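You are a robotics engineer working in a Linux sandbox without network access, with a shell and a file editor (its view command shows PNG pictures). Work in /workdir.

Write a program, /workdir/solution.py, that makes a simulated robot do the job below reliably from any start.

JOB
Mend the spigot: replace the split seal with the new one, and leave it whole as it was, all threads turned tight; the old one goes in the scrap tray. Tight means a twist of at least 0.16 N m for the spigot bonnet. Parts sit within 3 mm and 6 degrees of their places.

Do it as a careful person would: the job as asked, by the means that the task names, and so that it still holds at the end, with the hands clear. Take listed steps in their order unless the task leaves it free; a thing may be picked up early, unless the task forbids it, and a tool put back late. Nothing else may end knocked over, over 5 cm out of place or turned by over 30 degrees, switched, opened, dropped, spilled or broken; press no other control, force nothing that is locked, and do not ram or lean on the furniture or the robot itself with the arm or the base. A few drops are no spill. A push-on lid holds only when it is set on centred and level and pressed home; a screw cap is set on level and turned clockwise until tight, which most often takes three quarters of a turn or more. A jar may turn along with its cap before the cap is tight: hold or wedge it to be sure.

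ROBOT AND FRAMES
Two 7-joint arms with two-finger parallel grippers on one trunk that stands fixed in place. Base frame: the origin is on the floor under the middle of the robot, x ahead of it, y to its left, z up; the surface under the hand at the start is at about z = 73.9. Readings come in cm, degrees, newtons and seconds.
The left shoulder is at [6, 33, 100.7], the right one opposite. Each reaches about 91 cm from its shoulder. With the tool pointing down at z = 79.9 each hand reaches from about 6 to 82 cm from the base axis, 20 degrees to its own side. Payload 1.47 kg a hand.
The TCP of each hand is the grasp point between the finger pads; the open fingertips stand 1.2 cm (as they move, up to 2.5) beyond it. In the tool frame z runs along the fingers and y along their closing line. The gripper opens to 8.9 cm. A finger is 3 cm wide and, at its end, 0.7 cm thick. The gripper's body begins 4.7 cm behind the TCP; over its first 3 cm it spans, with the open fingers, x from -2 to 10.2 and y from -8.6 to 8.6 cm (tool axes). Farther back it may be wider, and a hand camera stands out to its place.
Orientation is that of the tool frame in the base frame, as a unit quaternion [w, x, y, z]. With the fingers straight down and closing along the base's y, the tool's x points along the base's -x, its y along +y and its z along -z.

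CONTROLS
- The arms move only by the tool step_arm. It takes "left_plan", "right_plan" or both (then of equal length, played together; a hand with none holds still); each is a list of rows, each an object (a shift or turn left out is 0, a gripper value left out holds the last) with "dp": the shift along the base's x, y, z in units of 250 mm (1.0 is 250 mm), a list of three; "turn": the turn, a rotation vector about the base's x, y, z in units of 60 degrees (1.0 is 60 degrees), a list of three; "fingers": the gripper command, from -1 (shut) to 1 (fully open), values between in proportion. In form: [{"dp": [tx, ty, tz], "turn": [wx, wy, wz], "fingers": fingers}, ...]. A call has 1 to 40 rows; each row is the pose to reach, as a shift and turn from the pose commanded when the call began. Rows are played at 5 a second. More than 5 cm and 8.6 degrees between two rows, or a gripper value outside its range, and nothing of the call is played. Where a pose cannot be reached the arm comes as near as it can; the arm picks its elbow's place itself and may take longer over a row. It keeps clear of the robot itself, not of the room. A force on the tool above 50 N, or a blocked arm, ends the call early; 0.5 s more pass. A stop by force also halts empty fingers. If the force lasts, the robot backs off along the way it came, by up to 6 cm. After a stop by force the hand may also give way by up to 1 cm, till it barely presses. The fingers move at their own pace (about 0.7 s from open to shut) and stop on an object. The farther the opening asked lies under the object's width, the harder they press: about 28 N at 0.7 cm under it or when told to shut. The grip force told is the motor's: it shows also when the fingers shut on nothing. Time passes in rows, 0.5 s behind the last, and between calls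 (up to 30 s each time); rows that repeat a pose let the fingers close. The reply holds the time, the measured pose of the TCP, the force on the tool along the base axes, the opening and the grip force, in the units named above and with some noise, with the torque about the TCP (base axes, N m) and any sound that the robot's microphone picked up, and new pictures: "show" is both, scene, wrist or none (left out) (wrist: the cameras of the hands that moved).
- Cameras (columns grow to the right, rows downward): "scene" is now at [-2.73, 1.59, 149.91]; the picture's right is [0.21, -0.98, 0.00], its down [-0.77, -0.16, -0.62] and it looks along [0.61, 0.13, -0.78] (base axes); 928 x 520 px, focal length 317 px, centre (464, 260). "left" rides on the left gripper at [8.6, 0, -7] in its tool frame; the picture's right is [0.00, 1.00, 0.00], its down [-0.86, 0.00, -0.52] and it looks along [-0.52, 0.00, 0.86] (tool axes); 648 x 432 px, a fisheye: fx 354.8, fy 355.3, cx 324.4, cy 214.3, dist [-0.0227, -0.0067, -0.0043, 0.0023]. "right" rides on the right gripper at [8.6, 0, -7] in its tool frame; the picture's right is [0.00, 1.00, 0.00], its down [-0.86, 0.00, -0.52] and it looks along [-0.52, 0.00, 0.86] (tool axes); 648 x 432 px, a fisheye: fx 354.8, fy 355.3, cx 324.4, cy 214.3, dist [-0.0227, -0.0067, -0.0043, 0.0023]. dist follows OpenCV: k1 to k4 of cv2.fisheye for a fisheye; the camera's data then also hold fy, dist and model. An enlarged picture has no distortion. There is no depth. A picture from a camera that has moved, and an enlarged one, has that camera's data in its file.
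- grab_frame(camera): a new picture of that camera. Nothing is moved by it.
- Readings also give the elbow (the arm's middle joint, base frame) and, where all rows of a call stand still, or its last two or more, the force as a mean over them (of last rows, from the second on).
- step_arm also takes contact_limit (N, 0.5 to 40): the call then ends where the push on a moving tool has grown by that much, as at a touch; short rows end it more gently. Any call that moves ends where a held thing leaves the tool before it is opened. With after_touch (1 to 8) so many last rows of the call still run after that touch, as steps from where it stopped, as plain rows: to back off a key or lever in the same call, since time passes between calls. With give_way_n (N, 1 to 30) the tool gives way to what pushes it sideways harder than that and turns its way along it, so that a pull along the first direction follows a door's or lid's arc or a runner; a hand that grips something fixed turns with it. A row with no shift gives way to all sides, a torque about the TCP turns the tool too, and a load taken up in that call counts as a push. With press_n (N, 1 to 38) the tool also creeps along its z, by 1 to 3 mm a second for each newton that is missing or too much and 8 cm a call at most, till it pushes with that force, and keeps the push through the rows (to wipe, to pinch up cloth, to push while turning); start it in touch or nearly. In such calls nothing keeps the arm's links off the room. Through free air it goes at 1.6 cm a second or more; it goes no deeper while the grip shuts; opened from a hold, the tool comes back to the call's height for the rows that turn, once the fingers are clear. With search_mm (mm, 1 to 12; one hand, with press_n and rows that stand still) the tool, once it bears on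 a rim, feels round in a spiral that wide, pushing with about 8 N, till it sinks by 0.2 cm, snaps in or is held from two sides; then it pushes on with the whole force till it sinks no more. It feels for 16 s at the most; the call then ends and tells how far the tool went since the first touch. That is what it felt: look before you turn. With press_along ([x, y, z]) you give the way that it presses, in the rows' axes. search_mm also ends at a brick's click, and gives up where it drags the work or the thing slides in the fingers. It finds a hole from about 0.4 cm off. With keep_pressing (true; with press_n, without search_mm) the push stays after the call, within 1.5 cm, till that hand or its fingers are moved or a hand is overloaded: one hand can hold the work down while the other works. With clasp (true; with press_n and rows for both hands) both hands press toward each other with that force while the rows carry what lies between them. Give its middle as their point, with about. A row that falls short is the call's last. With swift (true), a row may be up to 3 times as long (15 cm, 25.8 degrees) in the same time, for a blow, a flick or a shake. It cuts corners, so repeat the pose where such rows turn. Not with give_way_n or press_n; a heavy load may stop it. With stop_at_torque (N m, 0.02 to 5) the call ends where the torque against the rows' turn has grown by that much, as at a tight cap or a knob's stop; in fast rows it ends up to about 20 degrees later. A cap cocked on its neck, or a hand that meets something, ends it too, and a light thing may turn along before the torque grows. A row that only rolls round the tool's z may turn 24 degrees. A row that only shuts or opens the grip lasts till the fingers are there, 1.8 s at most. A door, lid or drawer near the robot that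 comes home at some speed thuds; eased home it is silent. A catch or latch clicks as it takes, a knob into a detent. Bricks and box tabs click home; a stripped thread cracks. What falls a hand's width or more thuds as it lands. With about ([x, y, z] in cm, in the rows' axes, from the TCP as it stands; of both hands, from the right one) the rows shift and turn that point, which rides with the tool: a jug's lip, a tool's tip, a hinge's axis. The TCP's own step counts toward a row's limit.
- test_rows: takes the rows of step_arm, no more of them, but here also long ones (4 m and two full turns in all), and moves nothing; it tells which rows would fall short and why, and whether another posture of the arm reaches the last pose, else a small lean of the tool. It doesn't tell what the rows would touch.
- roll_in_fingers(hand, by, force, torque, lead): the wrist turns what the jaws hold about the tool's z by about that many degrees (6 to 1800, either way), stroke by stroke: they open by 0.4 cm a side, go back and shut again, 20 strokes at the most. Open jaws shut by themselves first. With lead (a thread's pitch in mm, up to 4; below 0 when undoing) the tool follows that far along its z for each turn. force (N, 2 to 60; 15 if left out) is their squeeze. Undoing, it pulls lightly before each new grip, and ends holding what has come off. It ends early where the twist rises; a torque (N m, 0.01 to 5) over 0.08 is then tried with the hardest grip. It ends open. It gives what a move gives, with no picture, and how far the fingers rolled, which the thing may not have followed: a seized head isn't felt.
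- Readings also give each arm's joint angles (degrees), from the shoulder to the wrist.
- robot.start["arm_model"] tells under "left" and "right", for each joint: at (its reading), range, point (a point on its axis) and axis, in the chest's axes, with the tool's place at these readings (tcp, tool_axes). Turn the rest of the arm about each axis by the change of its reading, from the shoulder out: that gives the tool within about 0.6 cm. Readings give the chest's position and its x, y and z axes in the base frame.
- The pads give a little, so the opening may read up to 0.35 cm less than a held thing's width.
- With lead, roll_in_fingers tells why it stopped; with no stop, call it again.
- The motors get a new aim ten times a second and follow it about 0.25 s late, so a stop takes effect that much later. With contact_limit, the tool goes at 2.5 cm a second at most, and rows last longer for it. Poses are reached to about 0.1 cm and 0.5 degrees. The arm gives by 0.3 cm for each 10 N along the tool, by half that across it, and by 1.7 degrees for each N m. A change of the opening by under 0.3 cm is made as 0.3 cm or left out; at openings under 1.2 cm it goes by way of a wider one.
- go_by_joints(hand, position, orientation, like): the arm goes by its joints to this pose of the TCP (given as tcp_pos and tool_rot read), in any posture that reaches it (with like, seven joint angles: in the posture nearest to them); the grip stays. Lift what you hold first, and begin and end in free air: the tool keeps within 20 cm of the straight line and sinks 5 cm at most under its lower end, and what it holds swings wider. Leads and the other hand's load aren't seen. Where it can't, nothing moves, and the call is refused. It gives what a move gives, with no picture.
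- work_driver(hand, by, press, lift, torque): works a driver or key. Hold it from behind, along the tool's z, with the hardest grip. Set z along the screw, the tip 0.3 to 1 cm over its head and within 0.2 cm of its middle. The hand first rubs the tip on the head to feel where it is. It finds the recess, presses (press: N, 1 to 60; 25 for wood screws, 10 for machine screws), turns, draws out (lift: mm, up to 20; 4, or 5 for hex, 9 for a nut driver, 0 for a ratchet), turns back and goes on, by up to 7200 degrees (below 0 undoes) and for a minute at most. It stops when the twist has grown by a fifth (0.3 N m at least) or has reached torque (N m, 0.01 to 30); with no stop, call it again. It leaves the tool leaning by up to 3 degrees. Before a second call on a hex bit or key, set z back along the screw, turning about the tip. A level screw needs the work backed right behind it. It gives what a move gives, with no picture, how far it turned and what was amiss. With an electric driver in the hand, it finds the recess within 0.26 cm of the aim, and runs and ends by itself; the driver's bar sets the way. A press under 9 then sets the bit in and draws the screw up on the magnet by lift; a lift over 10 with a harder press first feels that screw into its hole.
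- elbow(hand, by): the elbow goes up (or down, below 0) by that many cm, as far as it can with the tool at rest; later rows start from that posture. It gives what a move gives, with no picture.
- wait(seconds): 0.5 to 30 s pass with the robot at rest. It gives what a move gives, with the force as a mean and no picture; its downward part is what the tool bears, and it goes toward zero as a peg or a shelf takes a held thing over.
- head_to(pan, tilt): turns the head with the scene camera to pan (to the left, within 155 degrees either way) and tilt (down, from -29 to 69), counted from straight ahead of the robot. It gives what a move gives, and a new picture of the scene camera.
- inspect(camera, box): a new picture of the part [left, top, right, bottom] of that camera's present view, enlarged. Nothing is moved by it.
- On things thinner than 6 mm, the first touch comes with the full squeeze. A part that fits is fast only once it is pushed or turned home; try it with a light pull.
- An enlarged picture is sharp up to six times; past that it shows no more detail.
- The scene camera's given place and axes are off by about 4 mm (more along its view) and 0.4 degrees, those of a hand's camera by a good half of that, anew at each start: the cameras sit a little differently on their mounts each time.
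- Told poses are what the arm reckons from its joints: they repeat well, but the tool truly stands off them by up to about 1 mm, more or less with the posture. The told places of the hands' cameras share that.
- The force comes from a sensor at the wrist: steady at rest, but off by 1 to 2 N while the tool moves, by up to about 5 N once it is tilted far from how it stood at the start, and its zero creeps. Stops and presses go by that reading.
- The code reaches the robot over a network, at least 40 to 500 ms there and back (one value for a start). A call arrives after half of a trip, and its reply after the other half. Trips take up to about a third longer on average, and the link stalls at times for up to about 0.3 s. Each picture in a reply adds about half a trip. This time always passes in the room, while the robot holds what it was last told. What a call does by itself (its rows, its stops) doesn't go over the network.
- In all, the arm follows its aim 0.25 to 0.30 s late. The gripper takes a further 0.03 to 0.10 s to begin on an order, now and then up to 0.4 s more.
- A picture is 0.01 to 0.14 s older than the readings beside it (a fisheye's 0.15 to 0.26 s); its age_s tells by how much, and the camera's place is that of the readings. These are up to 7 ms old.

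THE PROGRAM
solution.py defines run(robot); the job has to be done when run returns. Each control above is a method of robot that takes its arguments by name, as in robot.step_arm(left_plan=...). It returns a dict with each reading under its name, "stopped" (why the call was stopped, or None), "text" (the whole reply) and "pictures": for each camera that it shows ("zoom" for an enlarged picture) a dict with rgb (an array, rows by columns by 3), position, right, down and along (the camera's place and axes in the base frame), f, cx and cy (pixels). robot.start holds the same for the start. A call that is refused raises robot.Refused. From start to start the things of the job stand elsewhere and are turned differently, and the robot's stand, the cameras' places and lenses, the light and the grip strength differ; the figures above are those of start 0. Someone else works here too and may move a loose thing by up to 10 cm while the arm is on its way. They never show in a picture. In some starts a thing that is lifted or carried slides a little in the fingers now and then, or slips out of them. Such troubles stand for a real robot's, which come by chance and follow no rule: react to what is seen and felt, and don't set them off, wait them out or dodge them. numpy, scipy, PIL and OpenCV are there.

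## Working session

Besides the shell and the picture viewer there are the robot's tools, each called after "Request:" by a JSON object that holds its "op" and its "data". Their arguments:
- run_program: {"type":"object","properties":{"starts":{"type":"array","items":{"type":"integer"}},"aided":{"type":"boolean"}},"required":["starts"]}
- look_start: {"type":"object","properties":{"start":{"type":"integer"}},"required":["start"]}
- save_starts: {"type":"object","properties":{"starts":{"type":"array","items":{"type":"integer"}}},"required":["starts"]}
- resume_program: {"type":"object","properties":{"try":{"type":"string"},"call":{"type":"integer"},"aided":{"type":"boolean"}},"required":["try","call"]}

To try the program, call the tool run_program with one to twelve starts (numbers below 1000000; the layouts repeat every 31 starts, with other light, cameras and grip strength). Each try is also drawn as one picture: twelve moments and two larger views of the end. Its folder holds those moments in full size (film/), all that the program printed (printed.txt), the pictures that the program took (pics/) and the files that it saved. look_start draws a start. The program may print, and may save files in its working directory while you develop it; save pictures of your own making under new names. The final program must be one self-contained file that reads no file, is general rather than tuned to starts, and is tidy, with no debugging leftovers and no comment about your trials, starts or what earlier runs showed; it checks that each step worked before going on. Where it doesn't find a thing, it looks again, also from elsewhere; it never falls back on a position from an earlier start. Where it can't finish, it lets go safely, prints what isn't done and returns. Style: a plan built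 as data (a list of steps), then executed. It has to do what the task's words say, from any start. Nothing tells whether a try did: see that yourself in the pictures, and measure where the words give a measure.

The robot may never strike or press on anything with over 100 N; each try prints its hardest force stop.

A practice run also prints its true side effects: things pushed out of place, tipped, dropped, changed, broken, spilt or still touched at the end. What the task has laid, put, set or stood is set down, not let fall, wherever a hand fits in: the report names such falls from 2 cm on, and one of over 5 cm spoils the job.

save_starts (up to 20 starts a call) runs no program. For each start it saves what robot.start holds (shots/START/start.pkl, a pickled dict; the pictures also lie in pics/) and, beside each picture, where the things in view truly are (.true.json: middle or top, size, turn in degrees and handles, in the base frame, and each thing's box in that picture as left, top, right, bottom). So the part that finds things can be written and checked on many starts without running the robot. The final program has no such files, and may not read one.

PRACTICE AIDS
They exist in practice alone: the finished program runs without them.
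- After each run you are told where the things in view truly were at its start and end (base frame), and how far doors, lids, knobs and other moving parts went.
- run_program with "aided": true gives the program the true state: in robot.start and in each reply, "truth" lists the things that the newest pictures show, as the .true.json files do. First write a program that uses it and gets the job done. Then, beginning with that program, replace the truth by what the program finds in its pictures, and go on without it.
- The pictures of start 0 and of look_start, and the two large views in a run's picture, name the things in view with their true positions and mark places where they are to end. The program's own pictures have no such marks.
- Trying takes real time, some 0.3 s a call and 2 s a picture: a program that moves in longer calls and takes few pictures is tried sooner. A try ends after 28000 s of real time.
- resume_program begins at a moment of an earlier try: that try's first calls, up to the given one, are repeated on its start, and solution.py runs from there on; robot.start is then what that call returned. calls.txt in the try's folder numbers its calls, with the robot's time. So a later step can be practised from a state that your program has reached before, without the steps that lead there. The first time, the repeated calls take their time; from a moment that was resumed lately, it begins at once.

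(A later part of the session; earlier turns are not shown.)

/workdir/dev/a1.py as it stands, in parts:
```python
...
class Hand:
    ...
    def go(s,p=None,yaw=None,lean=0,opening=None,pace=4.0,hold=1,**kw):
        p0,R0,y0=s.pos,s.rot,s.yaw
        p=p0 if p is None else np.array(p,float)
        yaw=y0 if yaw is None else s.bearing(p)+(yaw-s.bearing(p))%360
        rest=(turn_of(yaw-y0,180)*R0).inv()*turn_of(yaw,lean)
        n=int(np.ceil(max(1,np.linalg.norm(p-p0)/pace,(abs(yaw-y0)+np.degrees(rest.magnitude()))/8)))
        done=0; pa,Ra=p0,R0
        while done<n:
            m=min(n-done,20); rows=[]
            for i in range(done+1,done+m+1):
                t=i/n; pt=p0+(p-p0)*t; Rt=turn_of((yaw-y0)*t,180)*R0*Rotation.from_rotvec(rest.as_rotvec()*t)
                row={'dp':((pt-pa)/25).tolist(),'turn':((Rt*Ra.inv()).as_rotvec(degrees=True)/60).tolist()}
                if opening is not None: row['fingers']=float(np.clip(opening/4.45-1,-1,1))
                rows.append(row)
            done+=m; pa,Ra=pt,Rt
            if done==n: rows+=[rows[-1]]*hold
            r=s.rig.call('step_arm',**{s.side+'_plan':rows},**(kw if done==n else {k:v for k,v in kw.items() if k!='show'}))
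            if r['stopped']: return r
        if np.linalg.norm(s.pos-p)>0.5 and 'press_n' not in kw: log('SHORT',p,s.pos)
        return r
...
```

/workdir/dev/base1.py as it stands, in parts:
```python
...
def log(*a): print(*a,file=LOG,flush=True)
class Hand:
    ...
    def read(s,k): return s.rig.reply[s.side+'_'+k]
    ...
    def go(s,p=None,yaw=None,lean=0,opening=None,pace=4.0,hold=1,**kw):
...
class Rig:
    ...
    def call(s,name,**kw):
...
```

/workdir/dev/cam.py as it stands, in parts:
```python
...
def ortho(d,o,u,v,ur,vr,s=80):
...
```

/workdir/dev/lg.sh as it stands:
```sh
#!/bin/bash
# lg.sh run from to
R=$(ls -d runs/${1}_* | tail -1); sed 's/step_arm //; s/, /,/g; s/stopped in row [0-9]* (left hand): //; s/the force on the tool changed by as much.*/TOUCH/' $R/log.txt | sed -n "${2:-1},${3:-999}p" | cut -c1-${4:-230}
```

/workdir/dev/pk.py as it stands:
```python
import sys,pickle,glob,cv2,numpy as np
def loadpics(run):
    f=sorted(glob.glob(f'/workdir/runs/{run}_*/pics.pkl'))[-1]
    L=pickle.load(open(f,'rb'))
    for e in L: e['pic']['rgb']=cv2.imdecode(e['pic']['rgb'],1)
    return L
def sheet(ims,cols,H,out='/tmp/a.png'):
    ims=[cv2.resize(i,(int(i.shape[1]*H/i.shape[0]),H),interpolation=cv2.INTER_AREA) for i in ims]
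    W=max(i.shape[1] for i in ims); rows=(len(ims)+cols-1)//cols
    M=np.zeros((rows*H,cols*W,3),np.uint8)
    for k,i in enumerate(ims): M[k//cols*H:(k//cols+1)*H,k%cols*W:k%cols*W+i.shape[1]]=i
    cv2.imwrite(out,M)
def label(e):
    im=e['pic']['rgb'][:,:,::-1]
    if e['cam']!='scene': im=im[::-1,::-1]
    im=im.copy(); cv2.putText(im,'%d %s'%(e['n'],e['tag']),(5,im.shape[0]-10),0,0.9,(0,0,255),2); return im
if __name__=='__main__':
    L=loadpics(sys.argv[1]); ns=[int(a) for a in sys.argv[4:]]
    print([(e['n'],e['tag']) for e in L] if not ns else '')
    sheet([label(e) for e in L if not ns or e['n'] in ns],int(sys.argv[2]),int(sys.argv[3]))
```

```bash
cd /workdir; sed -n '36,56p' runs/013_start8/log.txt | sed 's/step_arm //; s/, /,/g; s/stopped in row.*//; s/F=.* j=/j=/' | cut -c1-160; for s in 5 6 11; do sed -n '33,37p' runs/013_start$s/log.txt | sed 's/step_arm //; s/, /,/g;  s/j=\[[^]]*\]//; s/stopped in row.*//' | cut -c1-160; done; for s in 1 5 6 9 11 16 23; do grep -B3 -m1 "SHORT.* 90\.\]" runs/013_start$s/log.txt | head -1| sed 's/step_arm //; s/, /,/g; s/j=\[[^]]*\]//' | cut -c1-160;  done; grep -h "SHORT\|^2[5-6] " runs/013_start2/log.txt | cut -c1-300
```

```text
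36 grab_frame t=163.9 p=[60.0,19.96,91.24] yaw=90.0 j=[134,-61,-91,97,-62,86,-40] HELD [-0.04  0.02  3.24] tilt 0 
37 t=166.5 p=[46.4,-4.33,89.99] yaw=137.2 j=[163,-53,-98,100,-54,77,34] HELD [-0.03 -0.02  3.19] tilt 1 
38 t=167.6 p=[46.4,-4.31,90.0] yaw=137.2 j=[163,-53,-98,100,-54,77,34] HELD [-0.02 -0.01  3.2 ] tilt 1 
39 t=169.0 p=[46.39,-4.27,80.99] yaw=137.3 j=[165,-59,-107,104,-61,69,37] HELD [-0.03 -0.06  3.19] tilt 0 
40 t=171.5 p=[46.41,-4.27,79.51] yaw=137.3 j=[166,-60,-108,104,-63,68,37] HELD [0.02 0.03 3.21] tilt 0 {'stopped': "
41 t=172.9 p=[46.4,-4.27,79.51] yaw=137.3 j=[166,-60,-108,104,-63,68,37] HELD [0.03 0.02 3.21] tilt 0 
42 t=174.3 p=[46.44,-4.28,89.52] yaw=137.3 j=[163,-53,-99,100,-54,77,33] 
43 t=175.4 p=[46.42,-4.25,93.0] yaw=137.3 j=[163,-50,-97,98,-51,80,32] 
44 t=177.8 p=[52.03,20.02,92.98] yaw=90.3 j=[122,-62,-80,114,-60,87,-32] 
45 grab_frame t=177.8 p=[52.03,20.02,92.98] yaw=90.3 j=[122,-62,-80,114,-60,87,-32] 
46 t=178.9 p=[52.03,19.99,92.98] yaw=90.3 j=[122,-61,-80,114,-60,87,-32] 
47 t=181.1 p=[61.73,-1.37,93.02] yaw=89.8 j=[176,-70,-91,62,-72,98,-32] 
SHORT [62.7 -3.6 93. ] [61.73 -1.37 93.02]
48 t=181.9 p=[61.85,-1.59,91.68] yaw=90.3 j=[175,-71,-92,63,-72,96,-31] 
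SHORT [62.7 -3.6 85.1] [61.85 -1.59 91.68]
49 t=183.3 p=[62.19,-2.35,86.34] yaw=90.3 j=[175,-79,-89,65,-81,95,-29] 
SHORT [62.7 -3.6 79.1] [62.19 -2.35 86.34]
50 t=185.0 p=[62.18,-2.36,86.34] yaw=90.3 j=[175,-79,-89,65,-81,95,-29] 
51 t=185.8 p=[62.25,-2.25,87.0] yaw=90.3 j=[175,-78,-89,64,-80,96,-29] HELD [ 1.31 -0.4  11.11] tilt 0 
SHORT [62.18 -2.36 93.  ] [62.25 -2.25 87.  ]
33 t=169.2 p=[60.07,-0.01,85.71] yaw=90.2 F=[-2.2,0.1,0.3] T=-0.03 o=1.55 g=28  
34 t=170.9 p=[59.96,0.07,85.85] yaw=90.2 F=[2.5,-3.3,-9.7] T=-0.01 o=1.52 g=28  HELD [-0.03  0.07  3.15] tilt 1 
SHORT [60.   0.  86.5] [5.996e+01 7.000e-02 8.585e+01]
35 t=173.2 p=[60.04,-0.02,91.65] yaw=89.7 F=[-0.3,0.1,-0.5] T=-0.01 o=1.55 g=28  HELD [0.08 0.03 3.25] tilt 4 
SHORT [60.  0. 91.] [ 6.004e+01 -2.000e-02  9.165e+01]
33 t=160.4 p=[65.01,15.03,85.71] yaw=90.2 F=[-0.8,0.4,1.1] T=-0.03 o=1.52 g=28  
34 t=162.0 p=[64.87,15.03,85.8] yaw=90.1 F=[5.6,-1.2,-10.0] T=-0.02 o=1.52 g=28  HELD [ 0.02 -0.03  3.2 ] tilt 0 
SHORT [65.  15.  86.5] [64.87 15.03 85.8 ]
35 t=164.0 p=[65.09,14.96,91.68] yaw=90.0 F=[-0.2,0.3,-0.3] T=0.0 o=1.56 g=28  HELD [ 0.08 -0.03  3.38] tilt 4 
SHORT [65. 15. 91.] [65.09 14.96 91.68]
33 t=166.1 p=[60.01,5.1,85.71] yaw=90.3 F=[-0.2,0.4,0.5] T=-0.01 o=1.50 g=28  
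34 t=167.8 p=[59.9,5.07,86.2] yaw=90.3 F=[-0.7,1.3,-7.8] T=-0.01 o=1.50 g=28  HELD [ 0.07 -0.    3.2 ] tilt 0 
35 t=169.8 p=[60.06,4.96,91.32] yaw=89.8 F=[-0.1,-0.1,-0.3] T=-0.01 o=1.50 g=28  HELD [ 0.06 -0.04  3.22] tilt 2 
36 grab_frame t=169.8 p=[60.06,4.96,91.32] yaw=89.8 F=[-0.1,-0.1,-0.3] T=-0.01 o=1.50 g=28  HELD [ 0.06 -0.04  3.22] tilt 2 
37 t=172.7 p=[46.09,-14.6,89.93] yaw=129.9 F=[0.2,-0.2,-0.2] T=0.0 o=1.50 g=28  HELD [ 0.01 -0.    3.23] tilt 2 
56 t=199.1 p=[70.07,9.98,85.7] yaw=90.2 F=[-15.6,6.1,25.5] T=-0.03 o=1.53 g=28  HELD [-0.03 -0.01  3.2 ] tilt 1 
56 t=213.0 p=[60.12,-0.09,85.71] yaw=90.4 F=[-12.2,7.9,24.7] T=-0.02 o=1.52 g=27  HELD [-0.12  0.04  3.21] tilt 0 
56 t=196.1 p=[65.11,15.11,85.79] yaw=89.7 F=[-6.1,3.5,16.4] T=0.0 o=1.52 g=28  HELD [0.09 0.04 3.19] tilt 1 
56 t=200.3 p=[65.13,4.98,85.72] yaw=89.8 F=[-12.8,6.3,25.1] T=-0.03 o=1.52 g=28  HELD [-0.04  0.05  3.22] tilt 0 
56 t=205.5 p=[60.13,4.98,85.69] yaw=90.2 F=[-10.2,5.5,22.6] T=0.01 o=1.50 g=28  HELD [-0.04  0.04  3.19] tilt 1 
58 t=216.2 p=[70.13,9.94,85.88] yaw=90.2 F=[-10.8,4.7,18.6] T=0.0 o=1.51 g=28  HELD [-0.06  0.05  3.18] tilt 0 
56 t=216.4 p=[55.09,4.93,85.74] yaw=89.9 F=[-13.2,6.0,25.0] T=-0.01 o=1.52 g=28  HELD [ 0.01 -0.02  3.24] tilt 0 
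25 step_arm t=148.2 p=[64.99, 14.97, 91.02] yaw=90.3 F=[0.0, 0.0, 0.0] T=-0.01 o=1.80 g=26 j=[150, -67, -93, 79, -67, 92, -41] HELD [-0.13 -0.01  1.62] tilt 0 
26 step_arm t=150.7 p=[63.16, 40.25, 90.98] yaw=89.8 F=[0.0, 0.0, 0.1] T=0.0 o=0.00 g=21 j=[118, -68, -88, 91, -68, 91, -61] HELD [  7.67 -12.12  16.04] tilt 98 {'stopped': 'stopped in row 7 (left hand): the held thing left the tool; the commanded pose is now the measured one', 'heard': 'thud', 'sto
```

```bash
cd /workdir; sed -i "s#runs/{run}_\*/pics.pkl#runs/{run}*/pics.pkl#; s#f=sorted(glob.glob(f'\(.*\)'))\[-1\]#f=sorted(glob.glob(f'\1'))[0] if '_' not in run else f'/workdir/runs/{run}/pics.pkl'#" dev/pk.py; python3 - <<'E'
import sys; sys.path.insert(0,'/workdir/dev')
from pk import *
ims=[]
for r in ('013_start2',): ims+=[label(e) for e in loadpics(r) if e['tag']=='lost'][-2:]
for s in (1,4,5,6,9,11,16,23):
    L=loadpics(f'013_start{s}')
    ims+=[label([e for e in L if e['held']==h and e['cam']=='left'][k]) for h,k in ((('new seal',1),('spigot stem',-1)) if s in(1,5,9,16) else (('spigot bonnet',-1),))]
    if s in (4,11): ims+=[label([e for e in L if e['tag']=='put'][-1])]
sheet(ims,4,280)
E
```

```text
(no output)
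```

View /tmp/a.png

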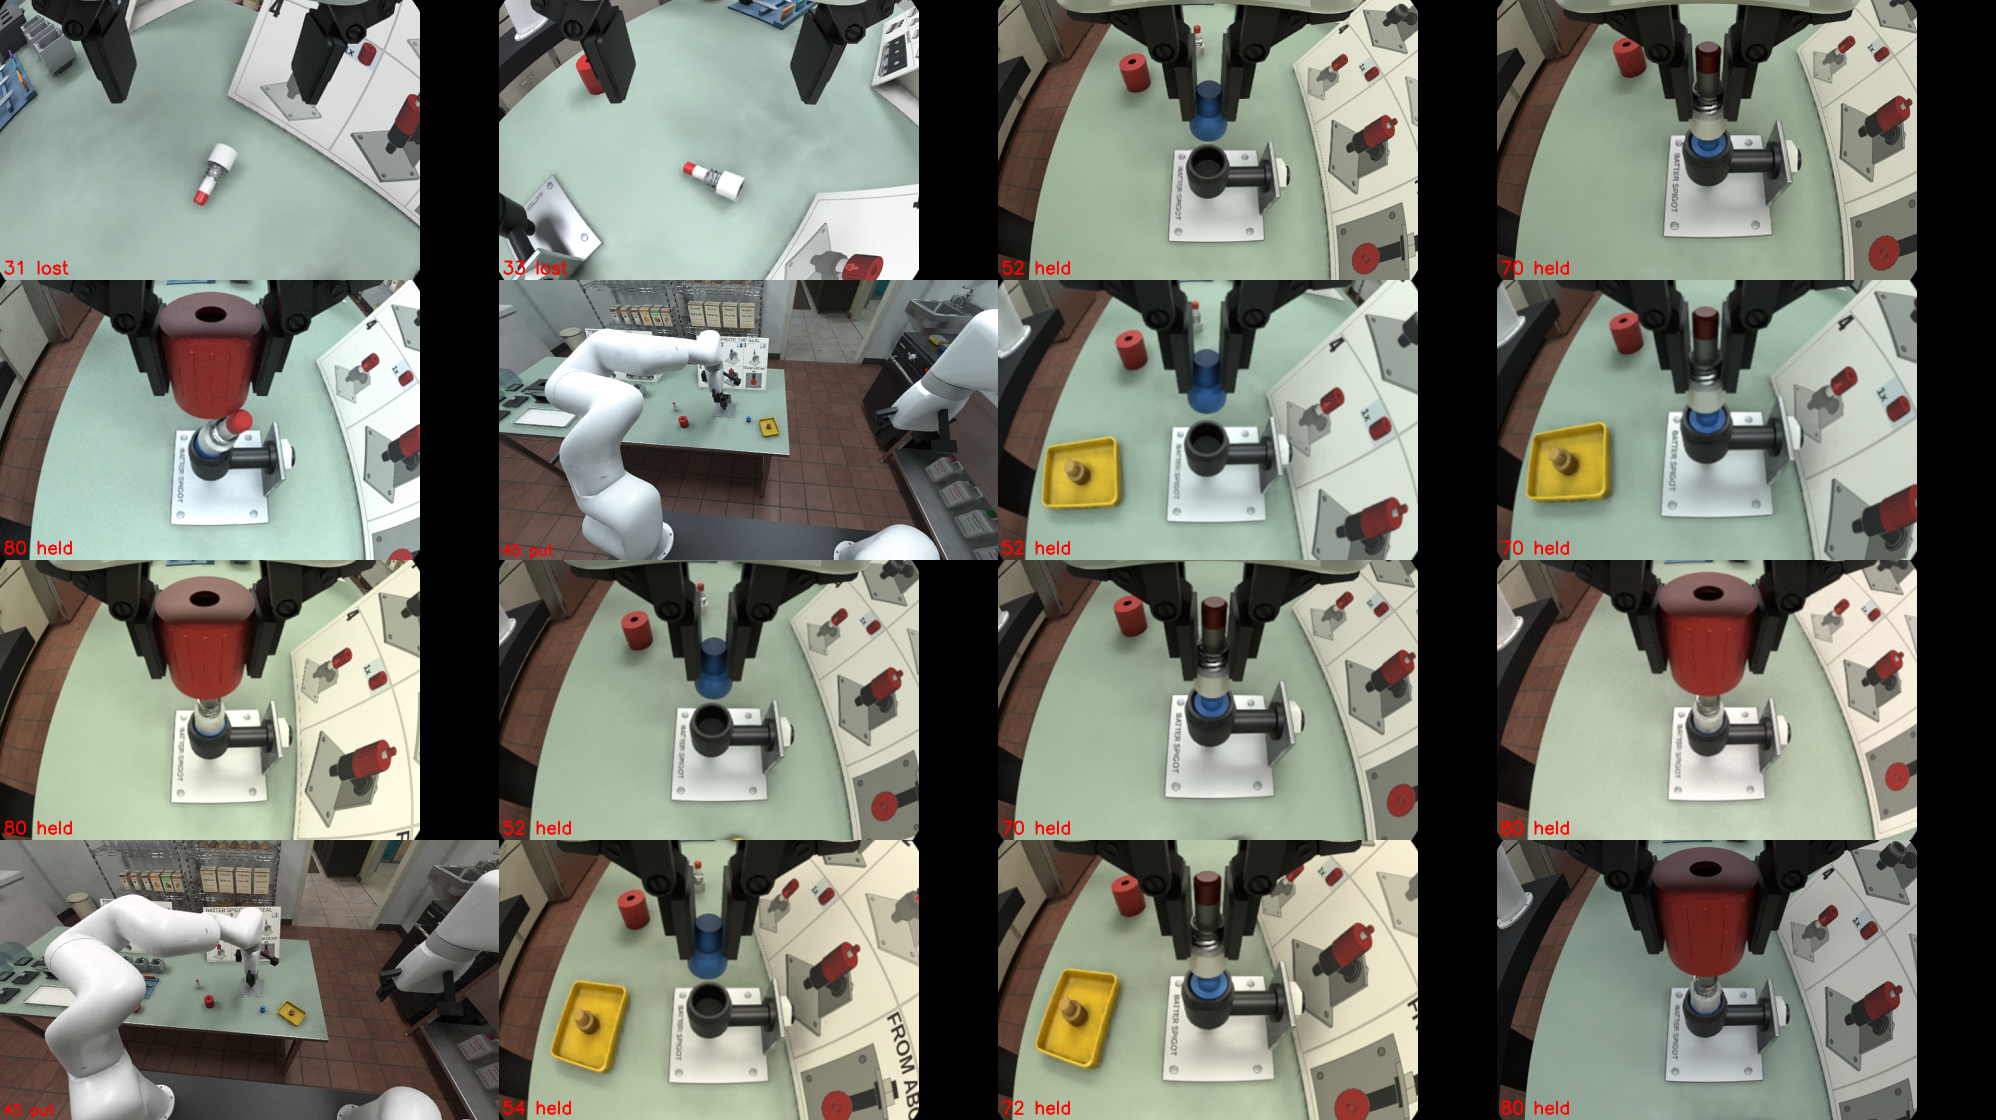

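```bash
cd /workdir; for s in 8 2; do sed -n '1,24p' runs/013_start$s/log.txt | sed 's/step_arm //; s/, /,/g; s/stopped in row.*//; s/F=.* j=/j=/; s/HELD.*//; s/t=[0-9.]* //' | cut -c1-100 | sed -n '2p;4,10p;13,18p;21,23p'; echo; done; for s in 1 3 4 5 6 9 11 13 16 23; do echo $s $(grep roll_in runs/013_start$s/log.txt | grep -o "j=\[[^]]*\]\|rolled': [-0-9.]*" | tr -d ' '); done
```

```text
2 p=[29.99,37.96,112.0] yaw=30.1 j=[54,-59,-30,125,-27,108,-122] 
4 p=[46.02,28.03,104.03] yaw=10.2 j=[80,-34,-57,119,-28,82,-138] 
5 p=[60.01,19.98,93.0] yaw=19.7 j=[142,-34,-115,98,-32,69,-126] 
6 p=[60.02,19.99,92.98] yaw=110.0 j=[152,-25,-131,100,-21,64,-42] 
7 p=[59.99,20.01,93.0] yaw=200.1 j=[153,-25,-133,99,-20,65,47] 
8 p=[59.99,20.02,93.05] yaw=290.0 j=[155,-24,-135,100,-18,64,136] 
9 p=[60.02,19.99,92.94] yaw=136.0 j=[138,-41,-107,98,-41,73,-4] 
10 p=[60.01,19.94,92.94] yaw=90.2 j=[136,-47,-101,97,-48,78,-46] 
13 roll_in_fingers p=[60.0,20.0,86.06] yaw=310.5 j=[147,-35,-125,104,-34,58,166] 
14 roll_in_fingers p=[59.91,20.02,86.85] yaw=310.6 j=[146,-35,-123,104,-34,60,166] 
15 p=[59.98,20.01,93.33] yaw=310.6 j=[144,-31,-119,99,-29,68,164] 
16 p=[51.39,33.52,93.08] yaw=153.1 j=[98,-52,-80,120,-53,80,11] 
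17 p=[48.04,39.05,93.05] yaw=90.2 j=[89,-66,-72,124,-61,90,-52] 
18 p=[47.97,38.92,78.78] yaw=89.7 j=[92,-73,-92,131,-78,78,-49] 
21 p=[47.94,38.99,87.61] yaw=89.8 j=[89,-69,-79,129,-67,85,-51] 
22 p=[60.0,19.96,92.99] yaw=89.8 j=[135,-61,-89,95,-61,88,-40] 
23 p=[60.08,20.01,87.52] yaw=89.8 j=[134,-64,-94,99,-65,83,-39] 

2 p=[29.99,38.01,111.98] yaw=30.1 j=[54,-59,-30,125,-27,108,-122] 
4 p=[50.99,23.01,104.02] yaw=9.8 j=[95,-16,-74,108,-16,77,-145] 
5 p=[64.96,14.98,93.0] yaw=20.3 j=[159,-44,-123,80,-36,76,-123] 
6 p=[65.02,15.04,92.99] yaw=110.0 j=[163,-40,-132,80,-30,73,-36] 
7 p=[64.99,14.99,93.0] yaw=200.0 j=[164,-40,-132,80,-30,74,54] 
8 p=[65.05,14.97,92.99] yaw=290.0 j=[164,-39,-132,80,-29,73,143] 
9 p=[64.98,15.01,93.02] yaw=136.2 j=[153,-53,-108,78,-50,82,-1] 
10 p=[64.97,15.0,93.06] yaw=90.0 j=[152,-57,-102,78,-55,86,-45] 
13 roll_in_fingers p=[65.03,14.95,86.16] yaw=300.1 j=[157,-49,-122,86,-44,68,161] 
14 roll_in_fingers p=[64.97,15.0,86.89] yaw=300.3 j=[157,-49,-122,85,-44,70,161] 
15 p=[65.01,14.97,93.29] yaw=300.3 j=[157,-46,-119,79,-40,78,159] 
16 p=[56.15,29.11,93.02] yaw=144.7 j=[114,-58,-85,109,-58,84,8] 
17 p=[53.0,34.01,92.94] yaw=90.2 j=[105,-67,-77,115,-64,91,-47] 
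18 p=[52.95,34.0,78.94] yaw=89.8 j=[106,-75,-93,122,-78,80,-44] 
21 p=[53.04,33.99,87.51] yaw=89.8 j=[105,-70,-82,119,-69,87,-46] 
22 p=[65.05,15.05,93.01] yaw=90.3 j=[151,-65,-93,77,-65,93,-42] 
23 p=[64.97,14.99,87.45] yaw=90.3 j=[150,-69,-96,82,-68,87,-40] 

1 j=[41,56,-40,60,34,75,165] rolled':-791.0 j=[37,52,-31,61,26,72,159] rolled':-350.0 j=[4,54,30,60,-25,73,-160] rolled':1000.0 j=[11,51,15,61,-12,70,-72] rolled':63.0
3 j=[56,32,-50,104,29,56,175] rolled':-811.0 j=[57,32,-50,104,28,58,176] rolled':-360.0
4 j=[41,51,-47,73,38,70,163] rolled':-801.0 j=[36,48,-39,73,30,69,167] rolled':-360.0 j=[23,42,-19,66,13,74,35] rolled':60.0
5 j=[60,46,-42,80,31,66,165] rolled':-781.0 j=[54,42,-32,80,23,65,160] rolled':-350.0 j=[8,42,33,82,-25,63,-155] rolled':1010.0 j=[25,38,9,82,-6,60,-20] rolled':87.0
6 j=[54,47,-52,86,39,67,165] rolled':-801.0 j=[47,40,-40,86,28,64,160] rolled':-350.0 j=[-4,38,28,87,-20,60,-151] rolled':990.0 j=[7,36,13,87,-10,58,-69] rolled':69.0
9 j=[51,50,-40,72,32,70,170] rolled':-791.0 j=[46,46,-32,73,24,67,163] rolled':-350.0 j=[5,48,32,72,-25,68,-153] rolled':1000.0 j=[15,44,16,74,-12,64,-65] rolled':63.0
11 j=[62,42,-47,89,33,63,168] rolled':-791.0 j=[55,36,-35,90,23,61,164] rolled':-350.0 j=[3,38,32,88,-22,61,-150] rolled':1000.0 j=[15,34,16,90,-11,58,-63] rolled':84.0
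13 j=[58,44,-38,80,28,65,166] rolled':-781.0 j=[52,41,-29,80,21,64,160] rolled':-350.0
16 j=[41,56,-40,60,33,74,167] rolled':-791.0 j=[36,53,-31,59,26,74,160] rolled':-350.0 j=[3,52,30,63,-25,70,-158] rolled':1000.0 j=[11,50,14,63,-12,68,-70] rolled':62.0
23 j=[70,35,-49,100,30,60,171] rolled':-791.0 j=[64,30,-40,101,23,58,176] rolled':-360.0 j=[8,28,25,102,-14,55,-141] rolled':990.0 j=[24,26,7,101,-4,54,-3] rolled':67.0
```

```bash
cd /workdir; cat > dev/t2.py <<'E'
def job(g):
    h=g.left; S=np.array([60,20,0.])
    g.right.go([36,-38,110])
    h.go(S+[-8,0,100],yaw=30); log(h.read('elbow'))
    r=g.call('elbow',hand='left',by=20); log(h.read('elbow'))
    h.go(S+[0,0,93],yaw=290)
    r=g.call('elbow',hand='left',by=20); log(h.read('elbow'))
    r=g.call('elbow',hand='left',by=20); log(h.read('elbow'))
    h.go([50,0,100],yaw=90,opening=4.5)
    q=h.read('tool_rot')
    r=g.call('go_by_joints',hand='left',position=[50,0,100],orientation=q,like=[37,20,0,95,0,70,-53]); log(h.read('elbow'))
    g.call('head_to',pan=0,tilt=40); g.call('inspect',camera='scene',box=[384,150,544,310])
    g.right.go([50,-28,104],yaw=270,lean=0); g.right.go([50,-28,98],yaw=270,lean=70)
    r=g.robot.test_rows(right_plan=[{'dp':[0,0.1,0]},{'dp':[2,0.1,0]}]); log({k:v for k,v in r.items() if not k.startswith(('left_','right_'))})
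    r=g.robot.test_rows(right_plan=[{'dp':[0,0.1,0]}]); log({k:v for k,v in r.items() if not k.startswith(('left_','right_'))})
    g.right.go([50,-28,104],yaw=270,lean=0); g.right.go([50,-26,108],yaw=90,lean=0); g.right.go([50,-18,114],yaw=90,lean=-50,show='wrist')
    log(g.right.pos,g.right.read('joint angles'))
    h.go([50,8,100],yaw=90,hold=2); g.call('grab_frame',camera='right')
    h.go([50,8,100],yaw=180,hold=2); g.call('grab_frame',camera='right')
E
cat dev/base1.py dev/t2.py > solution.py
```

```text
(no output)
```

Request:
{"op": "run_program", "data": {"starts": [8], "aided": true}}

```text
start 8: the program ran to its end; ended at 47 s after 24 calls; force stops 0; side effects: none; picture: runs/014_start8/film.png
truly, at the start (base frame, cm): new seal middle [62.7, -3.6, 75.9], turned -76.0 degrees; spigot stem middle [60.0, 20.0, 85.9], turned -90.0 degrees; spigot bonnet middle [60.0, 20.0, 84.4], turned -90.0 degrees; scrap top [46.4, -4.3, 74.4], turned -172.0 degrees; scrap tray middle [46.4, -4.3, 75.1], turned -172.0 degrees
truly, at the end (base frame, cm): new seal middle [62.7, -3.6, 75.9], turned -76.0 degrees; spigot stem middle [60.0, 20.0, 85.9], turned -90.0 degrees; spigot bonnet middle [60.0, 20.0, 84.4], turned -90.0 degrees; scrap top [46.4, -4.3, 74.4], turned -172.0 degrees; scrap tray middle [46.4, -4.3, 75.1], turned -172.0 degrees; spigot leaflet middle [80.7, 8.3, 87.3], turned -88.0 degrees
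```

```bash
cd /workdir; dev/lg.sh 014 1 100 700 | sed 's/F=.* j=/j=/'; python3 - <<'E'
import sys; sys.path.insert(0,'/workdir/dev')
from pk import *; from cam import *
L=[e for e in loadpics('014') if e['cam']=='right'][-2:]
sheet([ortho(e['pic'],e['pos'],[1,0,0],[0,0,1],(-13,13),(-4,26),30) for e in L],2,900)
E
```

```text
1 t=2.2 p=[39.99,23.26,109.91] yaw=0.0 j=[78,-37,-43,117,-24,92,-139] 
2 t=3.8 p=[52.02,19.99,100.02] yaw=30.0 j=[85,2,-70,111,2,69,-136] 
[11.18,30.6,129.89]
3 elbow t=4.7 p=[52.0,19.99,100.01] yaw=30.0 j=[85,2,-70,111,2,69,-136] 
[11.17,30.81,129.9]
4 t=9.3 p=[56.85,20.04,95.75] yaw=187.7 j=[79,40,-83,102,41,76,-6] 
5 t=12.8 p=[60.0,20.05,93.0] yaw=289.8 j=[73,58,-88,96,58,86,88] 
6 elbow t=14.5 p=[60.09,20.07,93.02] yaw=290.2 j=[40,20,-30,100,12,63,116] 
[18.9,25.8,126.51]
7 elbow t=15.5 p=[60.04,20.03,92.95] yaw=290.2 j=[40,21,-30,100,12,63,116] 
[18.91,25.7,126.49]
8 t=20.1 p=[52.26,4.61,98.41] yaw=135.9 j=[36,14,-5,97,1,70,-13] 
9 t=22.2 p=[49.95,-0.03,100.04] yaw=89.8 j=[35,14,2,93,-1,72,-53] 
10 go_by_joints t=23.1 p=[49.96,-0.02,100.04] yaw=89.8 j=[35,14,2,93,-1,72,-53] 
[16.0,25.69,127.81]
11 head_to t=24.2 p=[49.96,-0.02,100.04] yaw=89.8 j=[35,14,2,93,-1,72,-53] 
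12 inspect t=24.2 p=[49.96,-0.02,100.04] yaw=89.8 j=[35,14,2,93,-1,72,-53] 
13 t=27.6 p=[49.97,-0.0,99.96] yaw=89.8 j=[35,14,2,93,-1,72,-53] 
14 t=30.3 p=[49.97,-0.0,99.95] yaw=89.8 j=[35,14,2,93,-1,72,-53] 
{'stopped': None,'text': 'right hand would fall short: row 2 (row 2: the arm is stretched; short by 23.8 cm and 0.0 degrees; no clear posture reaches the last pose from here)','right hand would fall short': 'row 2 (row 2: the arm is stretched; short by 23.8 cm and 0.0 degrees; no clear posture reaches the last pose from here)','truth': [{'name': 'new seal','centre': [62.7,-3.6,75.9],'size': [2.6,2.6,3.8],'yaw': -76.0,'tilt': 0,'foot_top_z': [74.0,77.8]},{'name': 'spigot stem','centre': [60.0,20.0,85.9],'size': [2.4,2.4,6.2],'yaw': -90.0,'tilt': 0,'foot_top_z': [82.8,89.0]},{'name': 'spigot bonnet','centre': [60.0,20.0,84.4],'size': [4.4,4.4,5.0],'yaw': -90.0,'tilt': 0,'foot_top_z': [81.9,86.
{'stopped': None,'text': 'every row is in reach','every row is in reach': '','truth': [{'name': 'new seal','centre': [62.7,-3.6,75.9],'size': [2.6,2.6,3.8],'yaw': -76.0,'tilt': 0,'foot_top_z': [74.0,77.8]},{'name': 'spigot stem','centre': [60.0,20.0,85.9],'size': [2.4,2.4,6.2],'yaw': -90.0,'tilt': 0,'foot_top_z': [82.8,89.0]},{'name': 'spigot bonnet','centre': [60.0,20.0,84.4],'size': [4.4,4.4,5.0],'yaw': -90.0,'tilt': 0,'foot_top_z': [81.9,86.8]},{'name': 'scrap','top': [46.4,-4.3,74.4],'size': [10.4,7.9],'yaw': -172.0},{'name': 'scrap tray','centre': [46.4,-4.3,75.1],'size': [11.0,8.5,2.2],'yaw': -172.0,'tilt': 0,'foot_top_z': [74.0,76.2]},{'name': 'spigot leaflet','centre': [80.7,8.3,87.3
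15 t=33.0 p=[49.98,0.01,99.95] yaw=89.8 j=[35,14,2,93,-1,72,-53] 
16 t=37.6 p=[49.98,-0.0,99.95] yaw=89.8 j=[35,14,2,93,-1,72,-53] 
17 t=39.0 p=[49.98,0.01,99.95] yaw=89.8 j=[35,14,2,93,-1,72,-53] 
18 t=41.2 p=[49.98,-0.0,99.96] yaw=89.8 j=[35,14,2,93,-1,72,-53] 
[ 49.98 -17.96 114.01] [23.5,-8.0,-25.6,109.2,46.9,83.4,80.0]
19 t=43.1 p=[49.99,8.05,100.07] yaw=89.8 j=[30,6,-1,104,0,70,-60] 
20 grab_frame t=43.1 p=[49.99,8.05,100.07] yaw=89.8 j=[30,6,-1,104,0,70,-60] 
21 t=46.6 p=[50.05,7.96,99.97] yaw=180.1 j=[33,6,-3,104,0,70,30] 
22 grab_frame t=46.6 p=[50.05,7.96,99.97] yaw=180.1 j=[33,6,-3,104,0,70,30] 
```

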